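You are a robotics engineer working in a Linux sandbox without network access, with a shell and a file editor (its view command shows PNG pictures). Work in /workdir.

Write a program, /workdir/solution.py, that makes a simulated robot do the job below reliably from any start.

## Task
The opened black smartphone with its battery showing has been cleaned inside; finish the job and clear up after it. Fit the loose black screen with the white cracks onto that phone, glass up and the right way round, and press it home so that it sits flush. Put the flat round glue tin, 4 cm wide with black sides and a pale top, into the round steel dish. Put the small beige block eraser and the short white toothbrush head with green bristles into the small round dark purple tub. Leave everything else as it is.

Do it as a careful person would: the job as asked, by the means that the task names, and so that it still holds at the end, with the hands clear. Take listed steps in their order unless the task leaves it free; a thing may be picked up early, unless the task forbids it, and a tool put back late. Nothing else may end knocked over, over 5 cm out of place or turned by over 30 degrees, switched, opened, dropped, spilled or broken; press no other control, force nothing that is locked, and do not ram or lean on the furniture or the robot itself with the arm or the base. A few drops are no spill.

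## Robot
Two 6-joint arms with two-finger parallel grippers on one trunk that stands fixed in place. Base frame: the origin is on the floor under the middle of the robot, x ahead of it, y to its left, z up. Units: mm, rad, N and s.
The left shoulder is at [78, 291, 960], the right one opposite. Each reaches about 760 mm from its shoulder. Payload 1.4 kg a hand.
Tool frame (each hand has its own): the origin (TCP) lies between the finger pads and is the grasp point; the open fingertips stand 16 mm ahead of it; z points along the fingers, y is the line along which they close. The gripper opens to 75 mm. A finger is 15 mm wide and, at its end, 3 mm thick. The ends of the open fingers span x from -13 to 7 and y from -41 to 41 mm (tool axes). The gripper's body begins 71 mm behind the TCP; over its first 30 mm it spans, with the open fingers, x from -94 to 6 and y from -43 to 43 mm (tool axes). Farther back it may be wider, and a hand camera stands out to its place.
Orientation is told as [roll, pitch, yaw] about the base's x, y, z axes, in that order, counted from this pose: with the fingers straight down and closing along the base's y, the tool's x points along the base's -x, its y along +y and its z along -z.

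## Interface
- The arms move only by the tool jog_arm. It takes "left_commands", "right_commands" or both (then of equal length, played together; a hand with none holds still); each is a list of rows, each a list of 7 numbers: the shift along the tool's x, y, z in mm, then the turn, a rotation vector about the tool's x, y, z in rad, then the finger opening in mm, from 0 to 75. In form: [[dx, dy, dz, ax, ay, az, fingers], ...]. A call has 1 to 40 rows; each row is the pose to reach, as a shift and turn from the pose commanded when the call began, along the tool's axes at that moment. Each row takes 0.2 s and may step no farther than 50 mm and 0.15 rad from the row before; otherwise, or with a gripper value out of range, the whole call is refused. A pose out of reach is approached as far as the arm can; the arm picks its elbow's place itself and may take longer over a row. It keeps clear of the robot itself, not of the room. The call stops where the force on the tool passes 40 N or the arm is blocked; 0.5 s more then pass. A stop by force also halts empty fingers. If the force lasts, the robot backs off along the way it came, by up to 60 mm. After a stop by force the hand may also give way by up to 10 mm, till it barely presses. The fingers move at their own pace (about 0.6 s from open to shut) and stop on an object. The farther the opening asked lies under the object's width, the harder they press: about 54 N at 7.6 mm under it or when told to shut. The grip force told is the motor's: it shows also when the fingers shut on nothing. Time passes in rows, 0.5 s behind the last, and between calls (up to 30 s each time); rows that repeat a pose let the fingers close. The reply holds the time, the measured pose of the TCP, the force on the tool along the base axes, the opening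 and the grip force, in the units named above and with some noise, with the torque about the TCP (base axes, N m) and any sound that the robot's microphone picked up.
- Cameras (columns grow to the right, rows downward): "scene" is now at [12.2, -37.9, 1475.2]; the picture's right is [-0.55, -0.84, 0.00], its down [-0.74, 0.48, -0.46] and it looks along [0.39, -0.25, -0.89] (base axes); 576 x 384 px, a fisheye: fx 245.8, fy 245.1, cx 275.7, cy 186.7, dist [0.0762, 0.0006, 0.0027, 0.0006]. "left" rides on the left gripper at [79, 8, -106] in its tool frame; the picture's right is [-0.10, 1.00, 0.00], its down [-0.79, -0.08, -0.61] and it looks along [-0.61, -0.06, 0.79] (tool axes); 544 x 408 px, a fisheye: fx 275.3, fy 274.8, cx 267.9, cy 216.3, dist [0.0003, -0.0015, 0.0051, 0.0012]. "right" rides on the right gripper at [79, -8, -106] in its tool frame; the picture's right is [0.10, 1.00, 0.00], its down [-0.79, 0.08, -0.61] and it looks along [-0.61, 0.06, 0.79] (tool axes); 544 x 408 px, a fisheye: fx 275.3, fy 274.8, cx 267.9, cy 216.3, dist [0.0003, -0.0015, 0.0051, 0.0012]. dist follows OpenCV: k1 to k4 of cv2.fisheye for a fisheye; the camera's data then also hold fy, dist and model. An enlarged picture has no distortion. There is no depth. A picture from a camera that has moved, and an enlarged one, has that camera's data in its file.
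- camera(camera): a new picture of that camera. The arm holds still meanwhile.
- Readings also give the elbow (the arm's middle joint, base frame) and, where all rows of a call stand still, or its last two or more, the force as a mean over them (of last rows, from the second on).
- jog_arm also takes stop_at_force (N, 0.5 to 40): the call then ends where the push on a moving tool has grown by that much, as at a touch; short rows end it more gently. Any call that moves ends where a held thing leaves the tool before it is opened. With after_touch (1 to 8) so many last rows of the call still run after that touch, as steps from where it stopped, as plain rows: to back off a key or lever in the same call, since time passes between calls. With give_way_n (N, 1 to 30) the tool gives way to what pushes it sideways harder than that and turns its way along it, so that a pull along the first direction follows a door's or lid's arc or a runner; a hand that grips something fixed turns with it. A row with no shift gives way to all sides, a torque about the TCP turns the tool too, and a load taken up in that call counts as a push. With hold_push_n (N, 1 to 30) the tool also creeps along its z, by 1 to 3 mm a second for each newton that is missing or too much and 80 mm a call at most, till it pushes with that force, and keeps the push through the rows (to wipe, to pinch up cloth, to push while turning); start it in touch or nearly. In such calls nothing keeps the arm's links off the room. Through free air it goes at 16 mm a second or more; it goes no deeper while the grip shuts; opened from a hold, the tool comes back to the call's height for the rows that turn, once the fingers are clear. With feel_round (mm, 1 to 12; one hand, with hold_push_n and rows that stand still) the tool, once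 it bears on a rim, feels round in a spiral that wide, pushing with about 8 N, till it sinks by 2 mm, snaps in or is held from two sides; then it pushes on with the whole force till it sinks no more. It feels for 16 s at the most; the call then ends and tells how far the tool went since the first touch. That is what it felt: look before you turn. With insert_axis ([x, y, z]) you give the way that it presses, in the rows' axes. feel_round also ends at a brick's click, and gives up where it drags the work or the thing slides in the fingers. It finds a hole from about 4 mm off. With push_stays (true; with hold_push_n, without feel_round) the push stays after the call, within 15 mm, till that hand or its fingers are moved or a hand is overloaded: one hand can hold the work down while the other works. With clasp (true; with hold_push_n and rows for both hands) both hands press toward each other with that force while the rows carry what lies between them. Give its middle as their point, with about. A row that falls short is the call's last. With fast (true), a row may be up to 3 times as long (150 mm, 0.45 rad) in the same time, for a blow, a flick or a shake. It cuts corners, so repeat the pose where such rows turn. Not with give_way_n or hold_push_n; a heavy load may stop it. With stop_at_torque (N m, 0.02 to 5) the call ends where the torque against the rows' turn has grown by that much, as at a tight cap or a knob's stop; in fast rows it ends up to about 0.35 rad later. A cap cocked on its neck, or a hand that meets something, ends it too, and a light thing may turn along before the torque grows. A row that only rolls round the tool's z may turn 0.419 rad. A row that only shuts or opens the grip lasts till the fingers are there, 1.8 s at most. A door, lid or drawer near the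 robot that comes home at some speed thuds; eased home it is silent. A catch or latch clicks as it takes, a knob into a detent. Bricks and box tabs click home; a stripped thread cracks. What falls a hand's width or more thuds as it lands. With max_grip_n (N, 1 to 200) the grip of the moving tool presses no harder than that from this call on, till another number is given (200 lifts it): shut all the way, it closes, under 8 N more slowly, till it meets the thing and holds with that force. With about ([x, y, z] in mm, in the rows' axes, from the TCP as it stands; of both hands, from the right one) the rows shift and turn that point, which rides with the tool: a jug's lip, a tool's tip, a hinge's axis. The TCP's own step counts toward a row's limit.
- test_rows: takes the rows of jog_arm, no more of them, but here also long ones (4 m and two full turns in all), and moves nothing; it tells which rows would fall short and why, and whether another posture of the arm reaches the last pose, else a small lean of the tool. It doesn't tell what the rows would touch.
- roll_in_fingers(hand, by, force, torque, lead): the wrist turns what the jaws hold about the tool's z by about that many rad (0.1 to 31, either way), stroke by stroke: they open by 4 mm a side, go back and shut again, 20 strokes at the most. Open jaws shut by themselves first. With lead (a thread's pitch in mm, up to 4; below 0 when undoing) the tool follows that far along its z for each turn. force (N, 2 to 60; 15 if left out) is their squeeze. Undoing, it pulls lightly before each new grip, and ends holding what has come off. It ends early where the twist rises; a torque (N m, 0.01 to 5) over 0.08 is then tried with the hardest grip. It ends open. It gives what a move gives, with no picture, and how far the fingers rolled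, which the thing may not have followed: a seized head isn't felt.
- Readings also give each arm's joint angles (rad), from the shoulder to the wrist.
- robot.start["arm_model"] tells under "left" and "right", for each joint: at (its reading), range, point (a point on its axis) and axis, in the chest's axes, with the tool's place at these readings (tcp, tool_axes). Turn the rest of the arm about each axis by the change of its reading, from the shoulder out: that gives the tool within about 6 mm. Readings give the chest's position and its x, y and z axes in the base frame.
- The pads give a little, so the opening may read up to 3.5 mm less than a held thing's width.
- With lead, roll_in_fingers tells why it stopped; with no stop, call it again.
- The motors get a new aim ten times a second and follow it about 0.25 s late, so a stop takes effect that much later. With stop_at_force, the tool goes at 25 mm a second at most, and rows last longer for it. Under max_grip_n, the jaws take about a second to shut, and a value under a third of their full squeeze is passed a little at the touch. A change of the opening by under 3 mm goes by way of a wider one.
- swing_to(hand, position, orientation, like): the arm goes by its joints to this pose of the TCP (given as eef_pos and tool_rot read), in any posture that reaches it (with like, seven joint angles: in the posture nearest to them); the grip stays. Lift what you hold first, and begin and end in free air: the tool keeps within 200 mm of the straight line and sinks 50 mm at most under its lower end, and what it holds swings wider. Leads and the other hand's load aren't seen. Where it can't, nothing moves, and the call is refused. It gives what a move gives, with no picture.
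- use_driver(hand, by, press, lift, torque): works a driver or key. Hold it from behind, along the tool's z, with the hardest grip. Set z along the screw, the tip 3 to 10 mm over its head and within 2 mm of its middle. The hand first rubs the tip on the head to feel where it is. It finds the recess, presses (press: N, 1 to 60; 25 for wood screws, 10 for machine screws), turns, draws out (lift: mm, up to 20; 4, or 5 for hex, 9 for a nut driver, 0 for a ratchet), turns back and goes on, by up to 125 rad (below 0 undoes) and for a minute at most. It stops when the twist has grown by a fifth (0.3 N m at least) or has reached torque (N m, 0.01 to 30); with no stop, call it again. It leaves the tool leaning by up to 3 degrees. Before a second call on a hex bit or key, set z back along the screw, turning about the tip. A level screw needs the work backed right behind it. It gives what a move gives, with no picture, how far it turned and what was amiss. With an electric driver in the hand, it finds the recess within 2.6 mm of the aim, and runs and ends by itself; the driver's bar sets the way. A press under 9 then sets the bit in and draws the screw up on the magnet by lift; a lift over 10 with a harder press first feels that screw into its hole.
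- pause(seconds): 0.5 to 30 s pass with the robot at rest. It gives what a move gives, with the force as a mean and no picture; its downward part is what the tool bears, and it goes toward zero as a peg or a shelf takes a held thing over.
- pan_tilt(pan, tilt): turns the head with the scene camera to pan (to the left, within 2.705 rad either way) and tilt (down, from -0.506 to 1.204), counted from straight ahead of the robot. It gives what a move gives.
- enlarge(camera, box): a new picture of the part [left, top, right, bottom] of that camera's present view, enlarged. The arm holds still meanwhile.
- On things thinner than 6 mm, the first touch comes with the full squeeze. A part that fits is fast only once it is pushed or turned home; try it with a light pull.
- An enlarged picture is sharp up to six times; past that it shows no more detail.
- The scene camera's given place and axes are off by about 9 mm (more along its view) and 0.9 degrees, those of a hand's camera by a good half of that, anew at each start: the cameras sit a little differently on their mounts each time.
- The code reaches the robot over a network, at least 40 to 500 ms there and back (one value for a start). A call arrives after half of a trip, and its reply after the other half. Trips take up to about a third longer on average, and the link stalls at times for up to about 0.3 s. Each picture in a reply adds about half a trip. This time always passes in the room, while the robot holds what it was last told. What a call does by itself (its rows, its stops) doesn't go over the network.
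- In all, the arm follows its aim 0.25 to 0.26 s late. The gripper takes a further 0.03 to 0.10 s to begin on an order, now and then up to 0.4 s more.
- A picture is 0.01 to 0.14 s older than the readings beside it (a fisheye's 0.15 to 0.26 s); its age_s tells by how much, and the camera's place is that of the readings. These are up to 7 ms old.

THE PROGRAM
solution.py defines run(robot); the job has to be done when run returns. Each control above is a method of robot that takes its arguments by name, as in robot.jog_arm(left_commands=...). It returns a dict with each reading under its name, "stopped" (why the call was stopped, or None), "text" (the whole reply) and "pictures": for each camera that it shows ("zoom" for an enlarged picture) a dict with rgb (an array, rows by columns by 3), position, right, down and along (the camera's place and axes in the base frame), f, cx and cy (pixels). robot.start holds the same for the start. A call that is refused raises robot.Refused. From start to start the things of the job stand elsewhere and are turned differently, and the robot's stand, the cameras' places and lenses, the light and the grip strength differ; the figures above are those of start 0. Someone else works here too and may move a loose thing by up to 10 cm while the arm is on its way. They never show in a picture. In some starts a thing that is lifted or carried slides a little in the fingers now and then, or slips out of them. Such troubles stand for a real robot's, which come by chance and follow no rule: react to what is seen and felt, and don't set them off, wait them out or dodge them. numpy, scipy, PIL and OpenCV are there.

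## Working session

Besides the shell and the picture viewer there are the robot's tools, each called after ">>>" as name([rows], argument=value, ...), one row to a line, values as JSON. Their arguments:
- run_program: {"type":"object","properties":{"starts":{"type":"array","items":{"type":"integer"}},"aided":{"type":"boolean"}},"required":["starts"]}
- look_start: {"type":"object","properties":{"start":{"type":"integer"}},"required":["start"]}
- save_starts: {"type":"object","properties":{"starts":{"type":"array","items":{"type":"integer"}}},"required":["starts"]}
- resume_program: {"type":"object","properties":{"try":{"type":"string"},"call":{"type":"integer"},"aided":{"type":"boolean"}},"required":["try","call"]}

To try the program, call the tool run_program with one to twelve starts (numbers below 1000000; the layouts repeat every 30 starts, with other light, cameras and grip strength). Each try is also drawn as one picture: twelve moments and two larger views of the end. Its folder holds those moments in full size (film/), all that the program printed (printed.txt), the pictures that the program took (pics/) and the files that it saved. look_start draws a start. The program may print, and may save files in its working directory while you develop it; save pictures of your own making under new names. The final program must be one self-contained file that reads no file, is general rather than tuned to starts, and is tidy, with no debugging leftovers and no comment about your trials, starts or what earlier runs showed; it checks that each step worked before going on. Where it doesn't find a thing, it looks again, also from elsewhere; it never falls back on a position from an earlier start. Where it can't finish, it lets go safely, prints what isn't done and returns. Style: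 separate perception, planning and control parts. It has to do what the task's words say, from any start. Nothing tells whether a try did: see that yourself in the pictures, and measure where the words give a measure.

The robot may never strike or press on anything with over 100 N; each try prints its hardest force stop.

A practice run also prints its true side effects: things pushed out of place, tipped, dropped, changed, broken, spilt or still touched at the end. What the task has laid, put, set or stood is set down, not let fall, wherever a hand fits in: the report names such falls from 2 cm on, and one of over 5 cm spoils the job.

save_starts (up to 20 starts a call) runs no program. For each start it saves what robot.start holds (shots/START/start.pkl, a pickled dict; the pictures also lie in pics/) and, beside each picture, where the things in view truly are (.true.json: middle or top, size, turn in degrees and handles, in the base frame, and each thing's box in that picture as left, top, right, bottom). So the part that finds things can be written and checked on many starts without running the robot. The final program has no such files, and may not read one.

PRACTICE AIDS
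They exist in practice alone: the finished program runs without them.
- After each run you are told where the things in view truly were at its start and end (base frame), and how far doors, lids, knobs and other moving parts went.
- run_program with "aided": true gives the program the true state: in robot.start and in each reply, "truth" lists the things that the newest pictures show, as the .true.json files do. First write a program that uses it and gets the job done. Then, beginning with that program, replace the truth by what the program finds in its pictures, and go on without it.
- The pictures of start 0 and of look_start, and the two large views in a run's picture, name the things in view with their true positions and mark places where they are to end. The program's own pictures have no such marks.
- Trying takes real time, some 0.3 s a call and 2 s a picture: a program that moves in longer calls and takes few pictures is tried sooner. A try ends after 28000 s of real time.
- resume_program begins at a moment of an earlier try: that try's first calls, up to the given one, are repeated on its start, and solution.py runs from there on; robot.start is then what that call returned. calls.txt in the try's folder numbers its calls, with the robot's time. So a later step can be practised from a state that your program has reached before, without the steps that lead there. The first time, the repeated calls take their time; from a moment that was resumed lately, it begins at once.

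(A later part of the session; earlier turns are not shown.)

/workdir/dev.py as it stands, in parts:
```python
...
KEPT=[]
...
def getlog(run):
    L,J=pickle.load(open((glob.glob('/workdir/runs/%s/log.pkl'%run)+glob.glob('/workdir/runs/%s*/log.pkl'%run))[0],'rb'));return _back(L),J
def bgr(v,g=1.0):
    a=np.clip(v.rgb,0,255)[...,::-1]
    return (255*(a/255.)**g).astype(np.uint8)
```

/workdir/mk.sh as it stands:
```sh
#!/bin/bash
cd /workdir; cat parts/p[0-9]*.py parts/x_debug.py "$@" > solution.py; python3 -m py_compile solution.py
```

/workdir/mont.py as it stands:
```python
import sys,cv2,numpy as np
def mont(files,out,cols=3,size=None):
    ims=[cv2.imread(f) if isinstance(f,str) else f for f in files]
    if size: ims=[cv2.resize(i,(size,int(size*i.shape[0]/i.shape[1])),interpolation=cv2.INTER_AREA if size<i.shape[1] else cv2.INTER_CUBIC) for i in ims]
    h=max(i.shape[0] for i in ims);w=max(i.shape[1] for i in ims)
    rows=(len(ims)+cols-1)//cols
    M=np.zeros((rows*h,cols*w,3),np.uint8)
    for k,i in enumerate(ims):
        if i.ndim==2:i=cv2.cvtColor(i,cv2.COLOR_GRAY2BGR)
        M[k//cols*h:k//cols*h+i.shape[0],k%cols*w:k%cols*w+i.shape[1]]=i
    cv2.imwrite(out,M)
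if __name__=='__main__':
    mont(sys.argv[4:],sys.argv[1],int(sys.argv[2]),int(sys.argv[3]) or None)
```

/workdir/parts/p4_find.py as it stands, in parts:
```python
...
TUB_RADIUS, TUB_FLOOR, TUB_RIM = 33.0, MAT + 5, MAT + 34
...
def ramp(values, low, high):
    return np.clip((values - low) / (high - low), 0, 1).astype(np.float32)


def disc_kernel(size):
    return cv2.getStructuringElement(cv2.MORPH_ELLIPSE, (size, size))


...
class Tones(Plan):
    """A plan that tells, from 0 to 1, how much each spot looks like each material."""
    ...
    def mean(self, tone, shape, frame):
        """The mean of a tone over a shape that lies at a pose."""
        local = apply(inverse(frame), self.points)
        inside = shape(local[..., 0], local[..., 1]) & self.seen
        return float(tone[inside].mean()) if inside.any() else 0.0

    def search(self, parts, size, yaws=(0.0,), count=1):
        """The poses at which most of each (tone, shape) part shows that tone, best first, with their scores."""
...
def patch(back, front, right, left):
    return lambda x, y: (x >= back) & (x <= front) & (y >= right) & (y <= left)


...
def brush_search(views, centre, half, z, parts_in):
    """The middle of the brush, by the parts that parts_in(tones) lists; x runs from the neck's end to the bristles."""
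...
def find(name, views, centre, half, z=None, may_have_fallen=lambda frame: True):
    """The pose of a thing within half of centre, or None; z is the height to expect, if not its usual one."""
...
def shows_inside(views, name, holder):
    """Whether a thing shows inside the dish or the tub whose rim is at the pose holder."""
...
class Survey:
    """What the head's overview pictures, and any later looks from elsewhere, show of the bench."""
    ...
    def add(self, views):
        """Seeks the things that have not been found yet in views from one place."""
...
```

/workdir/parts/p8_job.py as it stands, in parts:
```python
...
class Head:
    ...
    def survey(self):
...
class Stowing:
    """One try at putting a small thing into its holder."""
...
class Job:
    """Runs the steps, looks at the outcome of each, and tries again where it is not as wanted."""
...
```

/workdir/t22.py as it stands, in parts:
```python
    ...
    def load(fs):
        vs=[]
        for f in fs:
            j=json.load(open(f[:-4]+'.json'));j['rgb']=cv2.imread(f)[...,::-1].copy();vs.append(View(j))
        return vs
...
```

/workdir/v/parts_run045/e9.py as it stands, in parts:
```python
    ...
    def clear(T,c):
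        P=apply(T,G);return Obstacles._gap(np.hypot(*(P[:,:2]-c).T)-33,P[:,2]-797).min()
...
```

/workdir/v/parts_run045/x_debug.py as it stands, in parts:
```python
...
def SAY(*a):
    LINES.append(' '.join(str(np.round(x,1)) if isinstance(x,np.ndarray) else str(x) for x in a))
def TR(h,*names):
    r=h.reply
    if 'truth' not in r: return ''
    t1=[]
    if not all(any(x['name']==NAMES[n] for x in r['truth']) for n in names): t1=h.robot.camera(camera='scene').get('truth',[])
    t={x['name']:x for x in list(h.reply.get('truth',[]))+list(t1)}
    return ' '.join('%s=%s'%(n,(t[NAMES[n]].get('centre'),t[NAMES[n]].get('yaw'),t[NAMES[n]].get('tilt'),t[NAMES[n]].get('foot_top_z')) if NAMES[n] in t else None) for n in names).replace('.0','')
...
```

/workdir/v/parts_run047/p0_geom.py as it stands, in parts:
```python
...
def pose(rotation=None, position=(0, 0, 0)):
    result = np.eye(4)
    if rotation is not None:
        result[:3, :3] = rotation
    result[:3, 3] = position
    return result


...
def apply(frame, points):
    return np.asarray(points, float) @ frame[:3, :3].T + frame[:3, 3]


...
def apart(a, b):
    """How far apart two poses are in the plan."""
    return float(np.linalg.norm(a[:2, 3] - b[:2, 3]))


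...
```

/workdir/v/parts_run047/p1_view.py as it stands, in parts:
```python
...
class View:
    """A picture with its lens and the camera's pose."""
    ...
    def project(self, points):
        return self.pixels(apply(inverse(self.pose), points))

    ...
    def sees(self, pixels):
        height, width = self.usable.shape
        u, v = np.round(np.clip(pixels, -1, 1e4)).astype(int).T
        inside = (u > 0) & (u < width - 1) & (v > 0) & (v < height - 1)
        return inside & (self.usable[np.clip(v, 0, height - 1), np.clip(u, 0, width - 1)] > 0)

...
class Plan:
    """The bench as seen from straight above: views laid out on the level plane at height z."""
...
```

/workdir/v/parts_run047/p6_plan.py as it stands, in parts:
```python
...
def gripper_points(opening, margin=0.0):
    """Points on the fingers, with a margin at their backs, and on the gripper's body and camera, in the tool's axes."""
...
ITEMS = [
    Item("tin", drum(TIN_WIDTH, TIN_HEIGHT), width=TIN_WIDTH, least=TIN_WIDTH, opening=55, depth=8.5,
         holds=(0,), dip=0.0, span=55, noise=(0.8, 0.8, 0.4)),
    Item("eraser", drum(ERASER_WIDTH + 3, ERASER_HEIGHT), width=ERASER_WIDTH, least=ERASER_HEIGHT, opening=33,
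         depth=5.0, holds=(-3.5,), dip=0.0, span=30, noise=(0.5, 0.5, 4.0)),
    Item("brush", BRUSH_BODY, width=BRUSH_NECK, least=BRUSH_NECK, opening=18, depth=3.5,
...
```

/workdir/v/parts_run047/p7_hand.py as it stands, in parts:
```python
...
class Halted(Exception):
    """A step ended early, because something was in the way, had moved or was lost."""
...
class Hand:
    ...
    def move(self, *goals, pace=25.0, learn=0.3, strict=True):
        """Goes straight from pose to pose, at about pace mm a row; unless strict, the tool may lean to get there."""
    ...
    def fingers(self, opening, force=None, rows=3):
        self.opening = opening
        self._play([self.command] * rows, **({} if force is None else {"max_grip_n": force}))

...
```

```bash
cd /workdir; grep -n -B1 -A12 "0.78" runs/048_start5/say.txt | sed -n 1,60p | grep -v scores | cut -c1-220; cat > t23.py <<'E'
from dev import *
L,J=getlog('048_start5')
ims=[];k=0
for e in L:
    if e[0]=='sight' and e[1]=='tin': k+=1
    if k==3 and e[0] in('sight','close','grasp'): ims.append(bgr(e[2]))
    if k==4 and e[0] in('close',): ims.append(bgr(e[2]))
cv2.imwrite('v/m.png',np.vstack([np.hstack(ims[:2]),np.hstack(ims[2:4])]))
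E
python3 t23.py
```

```text
33:PLAN tin ('left', np.float64(0.65), 0.78, 0)
34-locate 124 [-0.3  0.7 -2.9 -0.2 -0.3 -0. ]
35-  cal left [-0.2  0.2 -0.  -1.9 -0.4  3.9] [-9.8 -1.   1.9] left [-1.  -1.5  0.9]
36-sight tin d [0.5 0.9 0.1] mis 1.3
37-close [0.6 0.6 0. ]
38-bare 0.0
39-slow settle 2 [5.2 2.7 1.4]
40-slow settle 3 [6.2 1.5 0.4]
41-at grip [-5.5 -2.6 -0.7] toe [496.8 136.6 770.1] tin=([464, 146, 769], -95, 0, [763, 774])
42-width 0.0 tin=([465, 139, 768], -101, 0, [763, 774])
43-HALTED the fingers missed the tin
44-SURVEY screen [380   7 766  88] phone [455   3 770  86] tin [452 146 774   0] eraser [581 -11 772   0] brush [520 144 766 -48] tub [387 131 797   0] dish [653  79 812   0]
```

View /workdir/v/m.png

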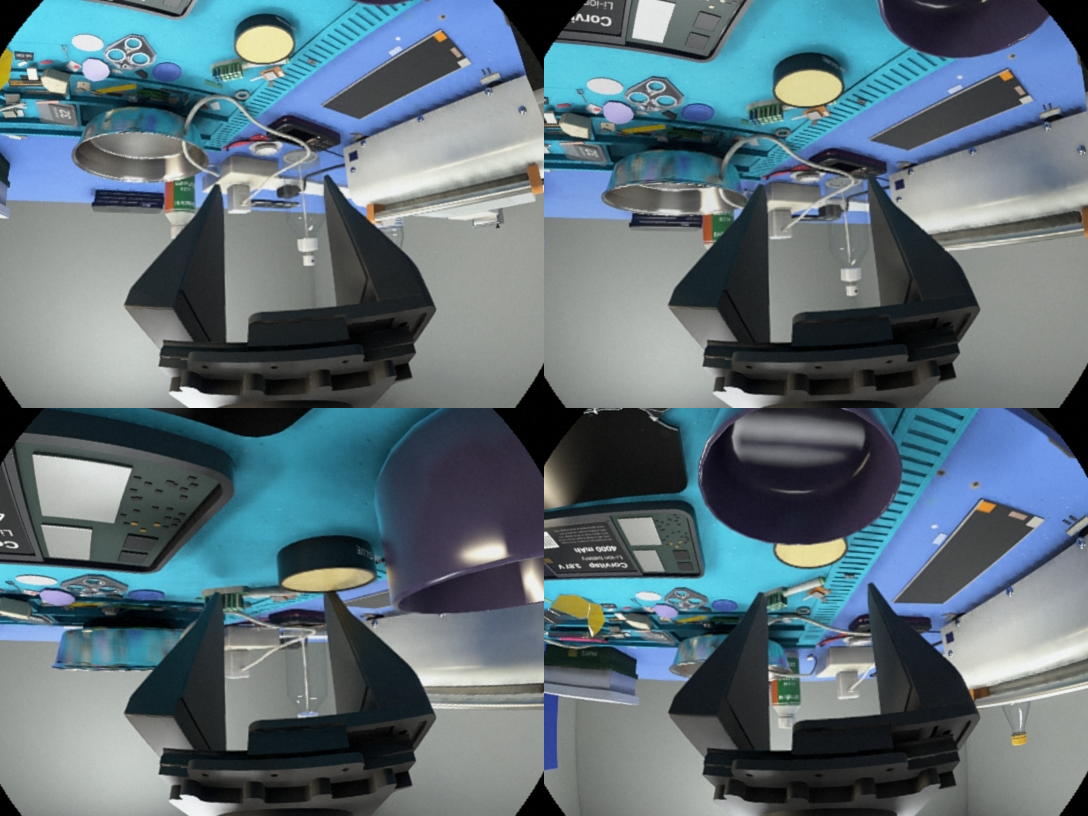

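```bash
cd /workdir; cat > x_drop2.py <<'E'

_carry=Stowing.carry;_dropped=set()
Job.fit_screen=lambda self: True
del ITEMS[0]
def _carry2(self,goal):
    n=self.item.name
    if n!='brush' or n in _dropped: return _carry(self,goal)
    _dropped.add(n)
    rng=np.random.default_rng(int(abs(self.hand.robot.start['left_eef_pos'][0]*1000+self.hand.robot.start['right_eef_pos'][1]*77))+len(n))
    way=self.obstacles.way(self.hand.pose(),goal,np.vstack([gripper_points(self.item.width),self.held]))
    k=max(2,int(round(len(way)*rng.uniform(0.68,0.98))))
    self.hand.move(*way[:k],pace=18)
    SAY('DROP',n,k,len(way),apply(self.hand.pose(),self.held).mean(0)-self.survey.things['tub'][:3,3])
    self.hand.fingers(self.item.width+9,rows=4)
    self.hand.fingers(0,rows=4)
    SAY('LANDED',TR(self.hand,n,'tub'))
    raise Halted('dropped '+n)
Stowing.carry=_carry2
E
./mk.sh x_drop2.py
```

```text
(no output)
```

>>> run_program(starts=[1,3,6,7,8,9], aided=true)

```text
start 1: the program ran to its end; ended at 193 s after 92 calls; force stops 0; side effects: none; picture: runs/049_start1/film.png
truly, at the start (base frame, mm): cracked phone middle [459.0, -44.0, 766.0], turned -93.0 degrees; UV glue tin middle [465.0, 95.0, 768.0], turned -90.0 degrees; screw dish top [658.0, 35.0, 784.0], turned -90.0 degrees; rubber eraser middle [581.0, -55.0, 773.0], turned -90.0 degrees; screw tub middle [396.0, 93.0, 780.0], turned -3.0 degrees; toothbrush head middle [523.0, 94.0, 769.0], turned -43.0 degrees; steel spatula middle [408.0, -204.0, 765.0], turned 54.0 degrees; cracked screen middle [383.0, -40.0, 765.0], turned -92.0 degrees; black tweezers arm middle [446.0, -199.0, 767.0], turned to 3.0 degrees (shut 3.0, open 0.0); black tweezers middle [453.0, -195.0, 764.0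], turned 29.0 degrees; glue crumb middle [397.0, -269.0, 764.0], turned -90.0 degrees; phone battery middle [458.0, -54.0, 766.0], turned -93.0 degrees; glue syringe plunger middle [467.0, -208.0, 766.0], slid to 0.0 (shut 0.0, open 19.0); tape wad middle [391.0, 292.0, 761.0], turned -90.0 degrees; glue syringe middle [499.0, -189.0, 766.0], turned -150.0 degrees; flux syringe plunger middle [437.0, -290.0, 766.0], slid to 0.0 (shut 0.0, open 19.0)
truly, at the end (base frame, mm): cracked phone middle [459.0, -44.0, 766.0], turned -93.0 degrees; UV glue tin middle [465.0, 95.0, 768.0], turned -90.0 degrees; screw dish top [658.0, 35.0, 784.0], turned -90.0 degrees; rubber eraser middle [396.0, 91.0, 773.0], turned -64.0 degrees; screw tub middle [396.0, 93.0, 780.0], turned -3.0 degrees; toothbrush head middle [395.0, 100.0, 783.0], turned -40.0 degrees; laminator lid middle [486.0, 452.0, 861.0], turned to -0.0 degrees (shut 0.0, open 100.0); data plug middle [391.0, -331.0, 768.0], turned 165.0 degrees; glue crumb middle [397.0, -269.0, 764.0], turned -90.0 degrees; abrasive pad middle [408.0, -363.0, 767.0], turned -91.0 degrees; flux syringe plunger middle [437.0, -290.0, 766.0], slid to 0.0 (shut 0.0, open 19.0); steel spatula middle [408.0, -204.0, 765.0], turned 54.0 degrees; tape wad middle [391.0, 292.0, 761.0], turned -90.0 degrees; contact strip middle [388.0, 279.0, 760.0], turned -90.0 degrees; contact strip middle [394.0, 277.0, 760.0], turned -90.0 degrees; steel tweezers arm middle [463.0, -308.0, 767.0], turned to 3.0 degrees (shut 3.0, open 0.0)
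truly, parts that move: black tweezers arm turns from 3 (shut) to 0 (open) degrees: 3 at the start, 3 to 3 on the way, 3 at the end; glue syringe plunger slides from 0 (shut) to 19 (open) mm: 0 at the start, 0 to 0 on the way, 0 at the end; flux syringe plunger slides from 0 (shut) to 19 (open) mm: 0 at the start, 0 to 0 on the way, 0 at the end; laminator power switch turns from -12 (shut) to 12 (open) degrees: -12 at the start, -12 to -12 on the way, -12 at the end; laminator lid turns from 0 (shut) to 100 (open) degrees: -0 at the start, -0 to -0 on the way, -0 at the end; laminator start button slides from 0 (shut) to 2 (open) mm: -0 at the start, -0 to -0 on the way, -0 at the end; steel tweezers arm turns from 3 (shut) to 0 (open) degrees: 3 at the start, 3 to 3 on the way, 3 at the end
Starting over: stopped in row 11 (left hand): the held thing left the tool; the commanded pose is now the measured one
The job is done.

start 3: the program ran to its end; ended at 228 s after 82 calls; force stops 0; side effects: none; picture: runs/049_start3/film.png
truly, at the start (base frame, mm): cracked phone middle [459.0, -44.0, 766.0], turned -93.0 degrees; UV glue tin middle [465.0, 95.0, 768.0], turned -90.0 degrees; screw dish top [658.0, 35.0, 784.0], turned -90.0 degrees; rubber eraser middle [581.0, -55.0, 773.0], turned -90.0 degrees; screw tub middle [384.0, 88.0, 781.0], turned -78.0 degrees; toothbrush head middle [523.0, 94.0, 769.0], turned -43.0 degrees; tape wad middle [391.0, 292.0, 761.0], turned -90.0 degrees; abrasive pad middle [408.0, -363.0, 767.0], turned -91.0 degrees; data plug middle [391.0, -331.0, 768.0], turned 165.0 degrees; backlight panel middle [476.0, 225.0, 761.0], turned -177.0 degrees; cracked screen middle [383.0, -40.0, 765.0],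 turned -92.0 degrees; charging port flex middle [534.0, 116.0, 766.0], turned -118.0 degrees; laminator power switch middle [347.0, 425.0, 809.0], turned to -12.0 degrees (shut -12.0, open 12.0); back film middle [469.0, -346.0, 766.0], turned -90.0 degrees; flux syringe plunger middle [437.0, -290.0, 766.0], slid to 0.0 (shut 0.0, open 19.0); steel tweezers arm middle [463.0, -308.0, 767.0], turned to 3.0 degrees (shut 3.0, open 0.0)
truly, at the end (base frame, mm): cracked phone middle [459.0, -44.0, 766.0], turned -93.0 degrees; UV glue tin middle [465.0, 95.0, 768.0], turned -90.0 degrees; screw dish top [658.0, 35.0, 784.0], turned -90.0 degrees; rubber eraser middle [385.0, 85.0, 773.0], turned -60.0 degrees; screw tub middle [384.0, 88.0, 781.0], turned -78.0 degrees; toothbrush head middle [366.0, 84.0, 782.0], turned -59.0 degrees; laminator power switch middle [347.0, 425.0, 809.0], turned to -12.0 degrees (shut -12.0, open 12.0); laminator lid middle [486.0, 452.0, 861.0], turned to -0.0 degrees (shut 0.0, open 100.0); laminator start button middle [351.0, 470.0, 810.0], slid to -0.0 (shut 0.0, open 2.0); data plug middle [391.0, -331.0, 768.0], turned 165.0 degrees; glue crumb middle [397.0, -269.0, 764.0], turned -90.0 degrees; abrasive pad middle [408.0, -363.0, 767.0], turned -91.0 degrees; flux syringe plunger middle [437.0, -290.0, 766.0], slid to 0.0 (shut 0.0, open 19.0); tape wad middle [391.0, 292.0, 761.0], turned -90.0 degrees; steel spatula middle [408.0, -204.0, 765.0], turned 54.0 degrees; steel tweezers arm middle [463.0, -308.0, 767.0], turned to 3.0 degrees (shut 3.0, open 0.0)
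truly, parts that move: laminator power switch turns from -12 (shut) to 12 (open) degrees: -12 at the start, -12 to -12 on the way, -12 at the end; flux syringe plunger slides from 0 (shut) to 19 (open) mm: 0 at the start, 0 to 0 on the way, 0 at the end; steel tweezers arm turns from 3 (shut) to 0 (open) degrees: 3 at the start, 3 to 3 on the way, 3 at the end; black tweezers arm turns from 3 (shut) to 0 (open) degrees: 3 at the start, 3 to 3 on the way, 3 at the end; laminator lid turns from 0 (shut) to 100 (open) degrees: -0 at the start, -0 to -0 on the way, -0 at the end; laminator start button slides from 0 (shut) to 2 (open) mm: -0 at the start, -0 to -0 on the way, -0 at the end; glue syringe plunger slides from 0 (shut) to 19 (open) mm: 0 at the start, 0 to 0 on the way, 0 at the end; three key slides from 0 (shut) to 1 (open) mm: -0 at the start, -0 to -0 on the way, -0 at the end
Starting over: dropped brush
Not done: the brush is not in the tub

start 6: the program ran to its end; ended at 344 s after 131 calls; force stops 0; side effects: none; picture: runs/049_start6/film.png
truly, at the start (base frame, mm): cracked phone middle [459.0, -44.0, 766.0], turned -93.0 degrees; UV glue tin middle [465.0, 95.0, 768.0], turned -90.0 degrees; screw dish top [658.0, 35.0, 784.0], turned -90.0 degrees; rubber eraser middle [581.0, -55.0, 773.0], turned -90.0 degrees; screw tub middle [397.0, 84.0, 779.0], turned 178.0 degrees; toothbrush head middle [523.0, 94.0, 769.0], turned -43.0 degrees; cracked screen middle [383.0, -40.0, 765.0], turned -92.0 degrees; steel spatula middle [408.0, -204.0, 765.0], turned 54.0 degrees; black tweezers arm middle [446.0, -199.0, 767.0], turned to 3.0 degrees (shut 3.0, open 0.0); black tweezers middle [453.0, -195.0, 764.0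], turned 29.0 degrees; phone battery middle [458.0, -54.0, 766.0], turned -93.0 degrees; glue crumb middle [397.0, -269.0, 764.0], turned -90.0 degrees; glue syringe plunger middle [467.0, -208.0, 766.0], slid to 0.0 (shut 0.0, open 19.0); tape wad middle [391.0, 292.0, 761.0], turned -90.0 degrees; glue syringe middle [499.0, -189.0, 766.0], turned -150.0 degrees; backlight panel middle [476.0, 225.0, 761.0], turned -177.0 degrees
truly, at the end (base frame, mm): cracked phone middle [459.0, -44.0, 766.0], turned -93.0 degrees; UV glue tin middle [465.0, 95.0, 768.0], turned -90.0 degrees; screw dish top [658.0, 35.0, 784.0], turned -90.0 degrees; rubber eraser middle [397.0, 85.0, 771.0], turned -66.0 degrees; screw tub middle [397.0, 84.0, 779.0], turned 179.0 degrees; toothbrush head middle [440.0, 69.0, 769.0], turned 96.0 degrees; laminator power switch middle [347.0, 425.0, 809.0], turned to -12.0 degrees (shut -12.0, open 12.0); laminator lid middle [486.0, 452.0, 861.0], turned to -0.0 degrees (shut 0.0, open 100.0); laminator start button middle [351.0, 470.0, 810.0], slid to -0.0 (shut 0.0, open 2.0); tape wad middle [391.0, 292.0, 761.0], turned -90.0 degrees; data plug middle [391.0, -331.0, 768.0], turned 165.0 degrees; glue crumb middle [397.0, -269.0, 764.0], turned -90.0 degrees; abrasive pad middle [408.0, -363.0, 767.0], turned -91.0 degrees; flux syringe plunger middle [437.0, -290.0, 766.0], slid to 0.0 (shut 0.0, open 19.0); vacuum laminator middle [485.0, 452.0, 806.0], turned -90.0 degrees; steel spatula middle [408.0, -204.0, 765.0], turned 54.0 degrees
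truly, parts that move: black tweezers arm turns from 3 (shut) to 0 (open) degrees: 3 at the start, 3 to 3 on the way, 3 at the end; glue syringe plunger slides from 0 (shut) to 19 (open) mm: 0 at the start, 0 to 0 on the way, 0 at the end; flux syringe plunger slides from 0 (shut) to 19 (open) mm: 0 at the start, 0 to 0 on the way, 0 at the end; laminator power switch turns from -12 (shut) to 12 (open) degrees: -12 at the start, -12 to -12 on the way, -12 at the end; laminator lid turns from 0 (shut) to 100 (open) degrees: -0 at the start, -0 to -0 on the way, -0 at the end; laminator start button slides from 0 (shut) to 2 (open) mm: -0 at the start, -0 to -0 on the way, -0 at the end; steel tweezers arm turns from 3 (shut) to 0 (open) degrees: 3 at the start, 3 to 3 on the way, 3 at the end; six key slides from 0 (shut) to 1 (open) mm: -0 at the start, -0 to -0 on the way, -0 at the end
Starting over: dropped brush
Starting over: the brush is not where it was
Starting over: the brush is not where it was
Not done: the brush is not in the tub

start 7: the program ran to its end; ended at 174 s after 68 calls; force stops 0; side effects: none; picture: runs/049_start7/film.png
truly, at the start (base frame, mm): cracked phone middle [459.0, -94.0, 766.0], turned -93.0 degrees; UV glue tin middle [458.0, 25.0, 768.0], turned 180.0 degrees; screw dish top [658.0, -15.0, 784.0], turned -90.0 degrees; rubber eraser middle [581.0, -105.0, 773.0], turned -90.0 degrees; screw tub middle [390.0, 49.0, 780.0], turned -90.0 degrees; toothbrush head middle [523.0, 44.0, 769.0], turned -43.0 degrees; cracked screen middle [383.0, -90.0, 765.0], turned -92.0 degrees; tape wad middle [391.0, 242.0, 761.0], turned -90.0 degrees; steel spatula middle [408.0, -254.0, 765.0], turned 54.0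 degrees; phone battery middle [458.0, -104.0, 766.0], turned -93.0 degrees; black tweezers arm middle [446.0, -249.0, 767.0], turned to 3.0 degrees (shut 3.0, open 0.0); backlight panel middle [476.0, 175.0, 761.0], turned -177.0 degrees; black tweezers middle [453.0, -245.0, 764.0], turned 29.0 degrees; glue crumb middle [397.0, -319.0, 764.0], turned -90.0 degrees; glue syringe plunger middle [467.0, -258.0, 766.0], slid to 0.0 (shut 0.0, open 19.0); laminator power switch middle [347.0, 375.0, 809.0], turned to -12.0 degrees (shut -12.0, open 12.0)
truly, at the end (base frame, mm): cracked phone middle [459.0, -94.0, 766.0], turned -93.0 degrees; UV glue tin middle [458.0, 25.0, 768.0], turned 180.0 degrees; screw dish top [658.0, -15.0, 784.0], turned -90.0 degrees; rubber eraser middle [390.0, 51.0, 773.0], turned -33.0 degrees; screw tub middle [390.0, 49.0, 780.0], turned -90.0 degrees; toothbrush head middle [391.0, 32.0, 785.0], turned 21.0 degrees; laminator lid middle [486.0, 402.0, 861.0], turned to -0.0 degrees (shut 0.0, open 100.0); glue crumb middle [397.0, -319.0, 764.0], turned -90.0 degrees; data plug middle [391.0, -381.0, 768.0], turned 165.0 degrees; vacuum laminator middle [485.0, 402.0, 806.0], turned -90.0 degrees; tape wad middle [391.0, 242.0, 761.0], turned -90.0 degrees; steel spatula middle [408.0, -254.0, 765.0], turned 54.0 degrees; flux syringe plunger middle [437.0, -340.0, 766.0], slid to 0.0 (shut 0.0, open 19.0); abrasive pad middle [408.0, -413.0, 767.0], turned -91.0 degrees; black tweezers arm middle [446.0, -249.0, 767.0], turned to 3.0 degrees (shut 3.0, open 0.0); black tweezers middle [453.0, -245.0, 764.0], turned 29.0 degrees
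truly, parts that move: black tweezers arm turns from 3 (shut) to 0 (open) degrees: 3 at the start, 3 to 3 on the way, 3 at the end; glue syringe plunger slides from 0 (shut) to 19 (open) mm: 0 at the start, 0 to 0 on the way, 0 at the end; laminator power switch turns from -12 (shut) to 12 (open) degrees: -12 at the start, -12 to -12 on the way, -12 at the end; flux syringe plunger slides from 0 (shut) to 19 (open) mm: 0 at the start, 0 to 0 on the way, 0 at the end; laminator lid turns from 0 (shut) to 100 (open) degrees: -0 at the start, -0 to -0 on the way, -0 at the end; laminator start button slides from 0 (shut) to 2 (open) mm: -0 at the start, -0 to -0 on the way, -0 at the end; three key slides from 0 (shut) to 1 (open) mm: -0 at the start, -0 to -0 on the way, -0 at the end; six key slides from 0 (shut) to 1 (open) mm: -0 at the start, -0 to -0 on the way, -0 at the end
Starting over: dropped brush
The job is done.

start 8: the program ran to its end; ended at 161 s after 68 calls; force stops 0; side effects: none; picture: runs/049_start8/film.png
truly, at the start (base frame, mm): cracked phone middle [409.0, -44.0, 766.0], turned -93.0 degrees; UV glue tin middle [400.0, 86.0, 768.0], turned 99.0 degrees; screw dish top [608.0, 35.0, 784.0], turned -90.0 degrees; rubber eraser middle [531.0, -55.0, 773.0], turned -90.0 degrees; screw tub middle [327.0, 90.0, 781.0], turned 0.0 degrees; toothbrush head middle [473.0, 94.0, 769.0], turned -43.0 degrees; steel spatula middle [358.0, -204.0, 765.0], turned 54.0 degrees; tape wad middle [341.0, 292.0, 761.0], turned -90.0 degrees; cracked screen middle [333.0, -40.0, 765.0], turned -92.0 degrees; backlight panel middle [426.0, 225.0, 761.0], turned -177.0 degrees; black tweezers arm middle [396.0, -199.0, 767.0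], turned to 3.0 degrees (shut 3.0, open 0.0); black tweezers middle [403.0, -195.0, 764.0], turned 29.0 degrees; phone battery middle [408.0, -54.0, 766.0], turned -93.0 degrees; glue syringe plunger middle [417.0, -208.0, 766.0], slid to 0.0 (shut 0.0, open 19.0); glue crumb middle [347.0, -269.0, 764.0], turned -90.0 degrees; glue syringe middle [449.0, -189.0, 766.0], turned -150.0 degrees
truly, at the end (base frame, mm): cracked phone middle [409.0, -44.0, 766.0], turned -93.0 degrees; UV glue tin middle [400.0, 86.0, 768.0], turned 99.0 degrees; screw dish top [608.0, 35.0, 784.0], turned -90.0 degrees; rubber eraser middle [328.0, 91.0, 773.0], turned -61.0 degrees; screw tub middle [327.0, 90.0, 781.0], turned 1.0 degrees; toothbrush head middle [327.0, 89.0, 786.0], turned 24.0 degrees; laminator lid middle [436.0, 452.0, 861.0], turned to -0.0 degrees (shut 0.0, open 100.0); vacuum laminator middle [435.0, 452.0, 806.0], turned -90.0 degrees; spray pump middle [635.0, 277.0, 924.0], slid to -0.0 (shut 0.0, open 6.0); data plug middle [341.0, -331.0, 768.0], turned 165.0 degrees; glue crumb middle [347.0, -269.0, 764.0], turned -90.0 degrees; abrasive pad middle [358.0, -363.0, 767.0], turned -91.0 degrees; flux syringe plunger middle [387.0, -290.0, 766.0], slid to 0.0 (shut 0.0, open 19.0); steel tweezers arm middle [413.0, -308.0, 767.0], turned to 3.0 degrees (shut 3.0, open 0.0); backlight panel middle [426.0, 225.0, 761.0], turned -177.0 degrees; film tab middle [397.0, 186.0, 760.0], turned -90.0 degrees
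truly, parts that move: black tweezers arm turns from 3 (shut) to 0 (open) degrees: 3 at the start, 3 to 3 on the way, 3 at the end; glue syringe plunger slides from 0 (shut) to 19 (open) mm: 0 at the start, 0 to 0 on the way, 0 at the end; flux syringe plunger slides from 0 (shut) to 19 (open) mm: 0 at the start, 0 to 0 on the way, 0 at the end; laminator lid turns from 0 (shut) to 100 (open) degrees: -0 at the start, -0 to -0 on the way, -0 at the end; laminator power switch turns from -12 (shut) to 12 (open) degrees: -12 at the start, -12 to -12 on the way, -12 at the end; laminator start button slides from 0 (shut) to 2 (open) mm: -0 at the start, -0 to -0 on the way, -0 at the end; spray pump slides from 0 (shut) to 6 (open) mm: -0 at the start, -0 to -0 on the way, -0 at the end; steel tweezers arm turns from 3 (shut) to 0 (open) degrees: 3 at the start, 3 to 3 on the way, 3 at the end
Starting over: dropped brush
The job is done.

start 9: the program ran to its end; ended at 232 s after 87 calls; force stops 0; side effects: none; picture: runs/049_start9/film.png
truly, at the start (base frame, mm): cracked phone middle [409.0, -44.0, 766.0], turned -93.0 degrees; UV glue tin middle [415.0, 95.0, 768.0], turned -90.0 degrees; screw dish top [608.0, 35.0, 784.0], turned -90.0 degrees; rubber eraser middle [531.0, -55.0, 773.0], turned -90.0 degrees; screw tub middle [331.0, 94.0, 781.0], turned -109.0 degrees; toothbrush head middle [473.0, 94.0, 769.0], turned -43.0 degrees; cracked screen middle [333.0, -40.0, 765.0], turned -92.0 degrees; steel spatula middle [358.0, -204.0, 765.0], turned 54.0 degrees; black tweezers arm middle [396.0, -199.0, 767.0], turned to 3.0 degrees (shut 3.0, open 0.0); black tweezers middle [403.0, -195.0, 764.0], turned 29.0 degrees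; phone battery middle [408.0, -54.0, 766.0], turned -93.0 degrees; glue syringe plunger middle [417.0, -208.0, 766.0], slid to 0.0 (shut 0.0, open 19.0); glue syringe middle [449.0, -189.0, 766.0], turned -150.0 degrees; glue crumb middle [347.0, -269.0, 764.0], turned -90.0 degrees; backlight panel middle [426.0, 225.0, 761.0], turned -177.0 degrees; charging port flex middle [484.0, 116.0, 766.0], turned -118.0 degrees
truly, at the end (base frame, mm): cracked phone middle [409.0, -44.0, 766.0], turned -93.0 degrees; UV glue tin middle [415.0, 95.0, 768.0], turned -90.0 degrees; screw dish top [608.0, 35.0, 784.0], turned -90.0 degrees; rubber eraser middle [333.0, 91.0, 773.0], turned -120.0 degrees; screw tub middle [331.0, 95.0, 781.0], turned -109.0 degrees; toothbrush head middle [327.0, 95.0, 784.0], turned -59.0 degrees; laminator lid middle [436.0, 452.0, 861.0], turned to -0.0 degrees (shut 0.0, open 100.0); data plug middle [341.0, -331.0, 768.0], turned 165.0 degrees; glue crumb middle [347.0, -269.0, 764.0], turned -90.0 degrees; tape wad middle [341.0, 292.0, 761.0], turned -90.0 degrees; contact strip middle [338.0, 279.0, 760.0], turned -90.0 degrees; contact strip middle [344.0, 277.0, 760.0], turned -90.0 degrees; abrasive pad middle [358.0, -363.0, 767.0], turned -91.0 degrees; flux syringe plunger middle [387.0, -290.0, 766.0], slid to 0.0 (shut 0.0, open 19.0); spray pump middle [635.0, 277.0, 924.0], slid to -0.0 (shut 0.0, open 6.0); vacuum laminator middle [435.0, 452.0, 806.0], turned -90.0 degrees
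truly, parts that move: black tweezers arm turns from 3 (shut) to 0 (open) degrees: 3 at the start, 3 to 3 on the way, 3 at the end; glue syringe plunger slides from 0 (shut) to 19 (open) mm: 0 at the start, 0 to 0 on the way, 0 at the end; flux syringe plunger slides from 0 (shut) to 19 (open) mm: 0 at the start, 0 to 0 on the way, 0 at the end; laminator lid turns from 0 (shut) to 100 (open) degrees: -0 at the start, -0 to -0 on the way, -0 at the end; laminator power switch turns from -12 (shut) to 12 (open) degrees: -12 at the start, -12 to -12 on the way, -12 at the end; laminator start button slides from 0 (shut) to 2 (open) mm: -0 at the start, -0 to -0 on the way, -0 at the end; spray pump slides from 0 (shut) to 6 (open) mm: -0 at the start, -0 to -0 on the way, -0 at the end; steel tweezers arm turns from 3 (shut) to 0 (open) degrees: 3 at the start, 3 to 3 on the way, 3 at the end
Starting over: dropped brush
Not done: the brush is not in the tub
```

```bash
cd /workdir; for s in 3 6 7 8 9; do echo == $s; sed -n '/^DROP/,$p' runs/049_start$s/say.txt | grep -v '^  cal\|^locate' | sed 's/np.float64//; s/slab [a-z]* [0-9./]*//g; s/screen \[[^]]*\]//; s/phone \[[^]]*\]//' | cut -c1-190 | head -14; done; cat > t24.py <<'E'
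from dev import *
def SAY(*a): pass
ims=[]
for r in sys.argv[1:]:
    L,J=getlog(r)
    T=[e[1] for e in L if e[0]=='tiles'];tub=find('tub',T[0],Survey.CENTRE,Survey.HALF)
    p=Plan(T[-1],tub[:3,3],75,tub[2,3],0.4);im=np.clip(p.rgb,0,255)[...,::-1];im=(255*(im/255)**.7).astype(np.uint8)
    ims.append(np.ascontiguousarray(im.transpose(1,0,2)[::-1,::-1]));del L,J
while len(ims)%3: ims.append(ims[0]*0)
cv2.imwrite('v/m.png',np.vstack([np.hstack(ims[i:i+3]) for i in range(0,len(ims),3)]))
E
python3 t24.py 049_start3 049_start6 049_start7 049_start8 049_start9 048_start5
```

```text
== 3
DROP brush 14 15 [ 3.8  5.2 41. ]
LANDED brush=([366, 84, 782], -59, 151, [767, 797]) tub=([384, 88, 781], -78, 2, [763, 798])
HALTED dropped brush
SURVEY   tin [474  93 774   0] eraser [398  84 772   0] tub [393  85 797   0] dish [668  35 812   0]
  scores brush 0.77 brush 0.75   tin 0.96 eraser 0.41 fallen_eraser 0.30 brush 0.17 fallen_brush 0.60 tub 0.61 dish 0.43 tin 0.04 fallen_tin 0.04 in_eraser 1.15 in_brush 0.00
SURVEY   tin [474  93 774   0] eraser [398  84 772   0] tub [393  85 797   0] dish [668  35 812   0]
  scores   tin 0.96 eraser 0.41 fallen_eraser 0.31 brush 0.17 fallen_brush 0.60 tub 0.61 dish 0.43 tin 0.04 fallen_tin 0.04 in_eraser 1.15 in_brush 0.00
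SURVEY   tin [474  93 774   0] eraser [398  84 772   0] tub [393  85 797   0] dish [668  35 812   0]
  scores   brush 0.22 fallen_brush 0.40 tin 0.01 fallen_tin 0.01 in_eraser 1.23 in_brush 0.00
SURVEY   tin [474  93 774   0] eraser [398  84 772   0] tub [393  85 797   0] dish [668  35 812   0]
  scores brush 0.32 fallen_brush 0.22 tin 0.01 fallen_tin 0.03 in_eraser 1.21 in_brush 0.00
SURVEY   tin [474  93 774   0] eraser [398  84 772   0] tub [393  85 797   0] dish [668  35 812   0] brush [598  54 766 -58]
  scores   brush 0.39 fallen_brush 0.27 tin 0.01 fallen_tin 0.02 in_eraser 1.32 in_brush 0.00
PLAN brush None
== 6
DROP brush 12 15 [20.9  6.6 38.9]
LANDED brush=([440, 69, 769], 96, 0, [763, 776]) tub=([397, 84, 779], 179, 0, [763, 795])
HALTED dropped brush
SURVEY   tin [468  73 774   0] eraser [402  64 772   0] tub [397  63 797   0] dish [661  11 812   0]
  scores brush 0.84 brush 0.77   tin 0.98 eraser 0.50 brush 0.26 fallen_brush 0.74 tub 0.61 dish 0.45 tin 0.06 fallen_tin 0.05 in_eraser 1.39 in_brush 0.00
SURVEY   tin [468  73 774   0] eraser [402  64 772   0] tub [397  63 797   0] dish [661  11 812   0]
  scores   tin 0.98 eraser 0.50 brush 0.26 fallen_brush 0.74 tub 0.61 dish 0.45 tin 0.07 fallen_tin 0.05 in_eraser 1.39 in_brush 0.00
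SURVEY   tin [468  73 774   0] eraser [402  64 772   0] tub [397  63 797   0] dish [661  11 812   0]
  scores   brush 0.34 fallen_brush 0.53 tin 0.01 fallen_tin 0.02 in_eraser 1.38 in_brush 0.00
SURVEY   tin [468  73 774   0] eraser [402  64 772   0] tub [397  63 797   0] dish [661  11 812   0] brush [ 542 -279  766   -6]
  scores  brush 0.37 fallen_brush 0.47 tin 0.01 fallen_tin 0.02 in_eraser 1.42 in_brush 0.00
PLAN brush ('right', 0, 0.7, 0)
HALTED the brush is not where it was
SURVEY   tin [468  73 774   0] eraser [402  64 772   0] tub [397  63 797   0] dish [661  11 812   0]
== 7
DROP brush 12 13 [ 4.4  4.1 36.8]
LANDED brush=([391, 32, 785], 21, 43, [766, 803]) tub=([390, 49, 780], -90, 2, [763, 797])
HALTED dropped brush
SURVEY   tin [447  38 774   0] eraser [382  65 772   0] brush [384  44 766  20] tub [379  61 797   0] dish [643  -2 812   0]
  scores brush 0.84 brush 0.79   tin 0.96 eraser 0.50 brush 0.54 tub 0.59 dish 0.46 tin 0.04 fallen_tin 0.04 in_eraser 1.38 in_brush 0.70
perch False
== 8
DROP brush 12 14 [14.7  6.4 35.4]
LANDED brush=([327, 89, 786], 24, 9, [775, 797]) tub=([327, 90, 781], 1, 0, [765, 797])
HALTED dropped brush
changed 0.0
SURVEY   tin [391  82 774   0] brush [323  86 766  24] tub [318  87 797   0] dish [595  29 812   0]
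  scores brush 0.89 brush 0.80   tin 0.95 eraser 0.12 fallen_eraser 0.69 brush 0.76 tub 0.62 dish 0.44 tin 0.05 fallen_tin 0.04 in_eraser 1.02 in_brush 0.95
perch False
== 9
DROP brush 13 14 [ 2.7  6.7 38.1]
LANDED brush=([327, 95, 784], -59, 178, [777, 792]) tub=([331, 95, 781], -109, 2, [763, 799])
HALTED dropped brush
SURVEY   tin [396  93 774   0] eraser [387  93 772   0] tub [313  92 797   0] dish [586  34 812   0]
  scores brush 0.75 brush 0.72   tin 0.96 eraser 0.53 brush 0.23 fallen_brush 0.62 tub 0.70 dish 0.46 tin 0.05 fallen_tin 0.03 in_eraser 0.29 in_brush 0.00
SURVEY   tin [396  93 774   0] eraser [387  94 772   0] tub [313  92 797   0] dish [586  34 812   0]
  scores   tin 0.96 eraser 0.53 brush 0.23 fallen_brush 0.62 tub 0.71 dish 0.46 tin 0.05 fallen_tin 0.03 in_eraser 0.29 in_brush 0.00
SURVEY   tin [396  93 774   0] eraser [387  94 772   0] tub [313  92 797   0] dish [586  34 812   0]
  scores   brush 0.25 fallen_brush 0.44 tin 0.02 fallen_tin 0.02 in_eraser 0.66 in_brush 0.00
SURVEY   tin [396  93 774   0] eraser [387  94 772   0] tub [313  92 797   0] dish [586  34 812   0]
  scores   brush 0.28 fallen_brush 0.45 tin 0.00 fallen_tin 0.02 in_eraser 0.45 in_brush 0.00
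SURVEY   tin [396  93 774   0] eraser [387  94 772   0] tub [313  92 797   0] dish [586  34 812   0] brush [515  53 766 -58]
  scores brush 0.39 fallen_brush 0.27 tin 0.01 fallen_tin 0.01 in_eraser 0.88 in_brush 0.00
PLAN brush None
```

View /workdir/v/m.png

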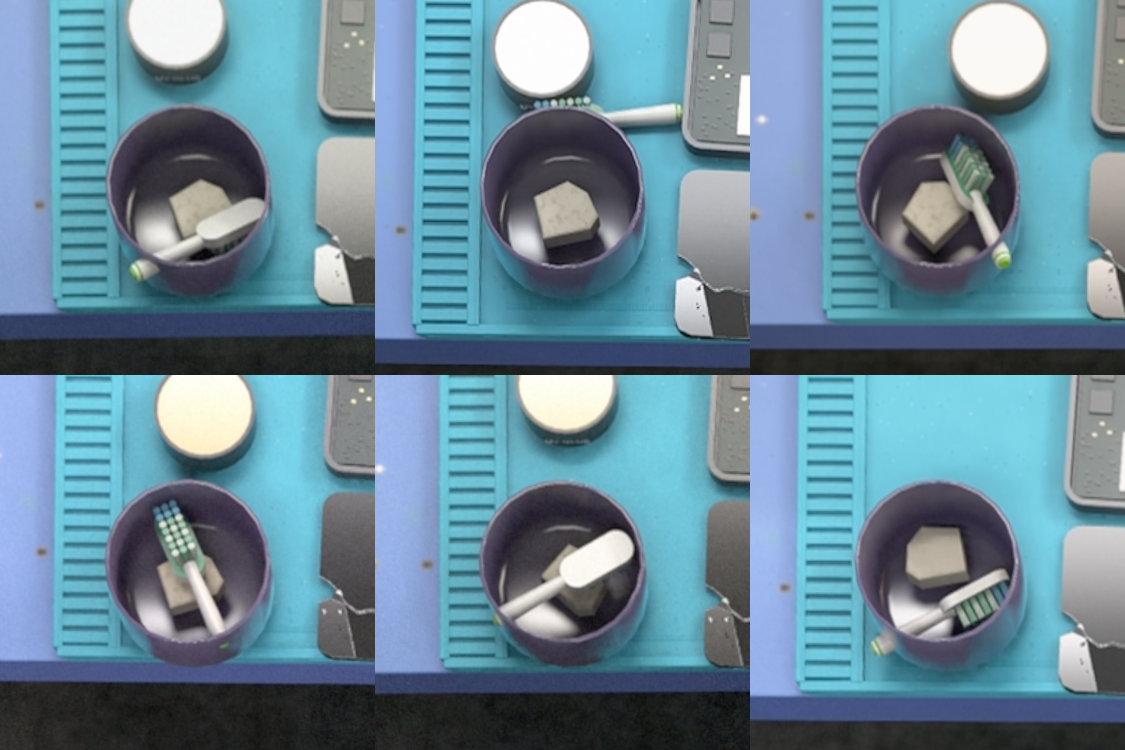

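```bash
cd /workdir; cat > t25.py <<'E'
from dev import *
def SAY(*a): pass
def in_tub(views,tub):
    return brush_search(views, tub[:3,3], TUB_RADIUS+8, TUB_RIM-6, lambda tones: [
        (tones.pale, patch(-20, 3, -2.5, 2.5)), (1 - tones.pale, patch(-20,-2,4.5,7)), (1 - tones.pale, patch(-20,-2,-7,-4.5)),
        (tones.pale, patch(6, 24, -2.5, 2.5))])
runs=sorted(glob.glob('/workdir/runs/04[4589]_*'))+sorted(glob.glob('/workdir/runs/037_*'))
for r in runs:
    try: L,J=getlog(r.split('/')[-1])
    except Exception: continue
    T=[e[1] for e in L if e[0]=='tiles'];del L,J
    tub=find('tub',T[0],Survey.CENTRE,Survey.HALF);out=[]
    for vs in T:
        F,s=in_tub(vs,tub);out.append('%.2f/%d%s'%(s,apart(F,tub),'G' if shows_inside(vs,'brush',tub) else ''))
    print(r[14:],*out);KEPT.clear()
E
python3 t25.py
```

```text
044_start70 0.45/22 0.46/22 0.47/22 0.32/12 0.26/25G
044_start71 0.40/21 0.40/21 0.41/21 0.41/21 0.29/21 0.30/5G
044_start74 0.44/22 0.44/22 0.44/22 0.31/18 0.31/18 0.33/5G
044_start76 0.45/22 0.46/22 0.45/22 0.46/22 0.46/22 0.29/13 0.45/12G
044_start77 0.42/22 0.43/22 0.43/22 0.36/14 0.27/6G
044_start79 0.43/22 0.44/21 0.44/21 0.30/23 0.29/12G
044_start80 0.38/19 0.39/19 0.39/19 0.39/19 0.30/20 0.28/5G
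045_start72 0.44/22 0.44/22 0.44/22 0.45/22 0.41/13 0.40/6G
045_start73 0.42/22 0.43/22 0.43/22 0.26/12 0.27/7G
045_start75 0.42/22 0.43/22 0.43/21 0.48/17 0.41/13G
045_start78 0.42/21 0.43/21 0.43/21 0.43/21 0.43/21 0.43/21 0.46/15 0.40/5G
045_start81 0.43/21 0.44/21 0.44/21 0.25/19 0.42/4G
045_start82 0.45/22 0.45/22 0.45/22 0.45/22 0.45/14 0.44/13 0.44/14 0.40/6G
048_start0 0.41/21 0.41/21 0.40/22 0.39/22 0.38/19 0.17/4G
048_start2 0.43/22 0.43/22 0.44/22 0.44/22 0.56/21 0.28/4G
048_start4 0.36/21 0.36/21 0.37/21 0.30/13 0.36/10G
048_start5 0.42/21 0.42/21 0.42/21 0.42/21 0.42/21 0.42/21 0.50/21 0.50/21 0.74/13G
049_start1 0.42/22 0.29/23 0.29/23 0.32/7G
049_start3 0.39/21 0.37/14 0.66/18 0.67/18
049_start6 0.46/21 0.42/13 0.43/45 0.43/45 0.43/45 0.43/45 0.43/45 0.43/45
049_start7 0.46/22 0.26/6 0.36/19G
049_start8 0.48/22 0.28/22 0.46/5G
049_start9 0.47/22 0.28/22 0.64/3 0.64/3
037_start10 0.46/22 0.47/22 0.47/22 0.47/22 0.47/22 0.47/22 0.47/22 0.47/22 0.28/22 0.28/22 0.28/22 0.28/22 0.50/3G 0.50/3G
037_start14 0.45/22 0.45/22 0.45/22 0.45/22 0.46/22 0.46/22 0.30/17 0.33/49 0.24/25G
037_start2 0.43/22 0.44/22 0.44/22 0.44/22 0.44/22 0.29/20 0.29/20 0.44/12G
037_start4 0.36/21 0.37/21 0.37/21 0.38/21 0.25/92 0.39/21 0.34/12 0.34/12 0.32/23G
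037_start5 0.42/21 0.42/21 0.42/21 0.42/21 0.42/21 0.42/21 0.35/8 0.35/8 0.39/13G
037_start7 0.46/22 0.46/22 0.46/22 0.46/22 0.46/22 0.47/18 0.54/43 0.55/43 0.58/43 0.44/5G 0.44/5G
```

```bash
cd /workdir; cat > t25.py <<'E'
from dev import *
import os
def SAY(*a): pass
def in_tub(views,tub):
    tones = Tones(views, tub[:3, 3], TUB_RADIUS + 4, tub[2, 3], 0.6)
    narrow = ramp(cv2.morphologyEx(tones.value, cv2.MORPH_TOPHAT, disc_kernel(17)), 0.15, 0.4)
    inside=(np.linalg.norm(tones.points-tub[:3,3],axis=-1)<TUB_RADIUS-2).astype(np.float32)
    parts=[(narrow*tones.pale*inside, patch(-16, 0, -2, 2)), (1-tones.pale*narrow, patch(-16,0,4.5,7)), (1-tones.pale*narrow, patch(-16,0,-7,-4.5)),(tones.pale*inside, patch(5, 22, -2.5, 2.5))]
    return tones.search(parts,30,np.radians(np.arange(0,360,8)))[0]
if not os.path.exists('v/tubviews.pkl'):
    D=[]
    runs=sorted(glob.glob('/workdir/runs/04[4589]_*'))+sorted(glob.glob('/workdir/runs/037_*'))
    for r in runs:
        try: L,J=getlog(r.split('/')[-1])
        except Exception: continue
        T=[e[1] for e in L if e[0]=='tiles'];del L,J
        tub=find('tub',T[0],Survey.CENTRE,Survey.HALF)
        T=[T[0]]+T[-3:]
        D.append((r[14:],tub,[[v.__dict__ for v in vs if v.sees(v.project(tub[None,:3,3])).any()] for vs in T]));KEPT.clear()
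    pickle.dump(D,open('v/tubviews.pkl','wb'))
def mk(d):
    v=View.__new__(View);v.__dict__.update(d);return v
for r,tub,T in pickle.load(open('v/tubviews.pkl','rb')):
    out=[]
    for vs in T:
        vs=[mk(d) for d in vs]
        F,s=in_tub(vs,tub);out.append('%.2f%s'%(s,'G' if shows_inside(vs,'brush',tub) else ''))
    print(r,*out)
E
python3 t25.py
```

```text
044_start70 0.32 0.30 0.30 0.32G
044_start71 0.32 0.24 0.15 0.30G
044_start74 0.47 0.19 0.19 0.34G
044_start76 0.49 0.40 0.24 0.48G
044_start77 0.51 0.49 0.34 0.26G
044_start79 0.53 0.49 0.19 0.35G
044_start80 0.59 0.54 0.28 0.27G
045_start72 0.24 0.21 0.26 0.32G
045_start73 0.40 0.36 0.25 0.28G
045_start75 0.45 0.44 0.35 0.49G
045_start78 0.05 0.03 0.43 0.32G
045_start81 0.66 0.55 0.18 0.53G
045_start82 0.47 0.36 0.36 0.49G
048_start0 0.37 0.28 0.32 0.16G
048_start2 0.10 0.09 0.68 0.27G
048_start4 0.38 0.36 0.20 0.47G
048_start5 0.34 0.46 0.46 0.81G
049_start1 0.60 0.23 0.22 0.33G
049_start3 0.52 0.28 0.75 0.75
049_start6 0.60 0.33 0.33 0.33
049_start7 0.53 0.53 0.28 0.24G
049_start8 0.46 0.46 0.32 0.49G
049_start9 0.68 0.33 0.79 0.80
037_start10 0.55 0.28 0.60G 0.59G
037_start14 0.45 0.20 0.20 0.27G
037_start2 0.10 0.19 0.19 0.60G
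037_start4 0.37 0.24 0.23 0.32G
037_start5 0.33 0.11 0.12 0.50G
037_start7 0.54 0.24 0.54G 0.54G
```

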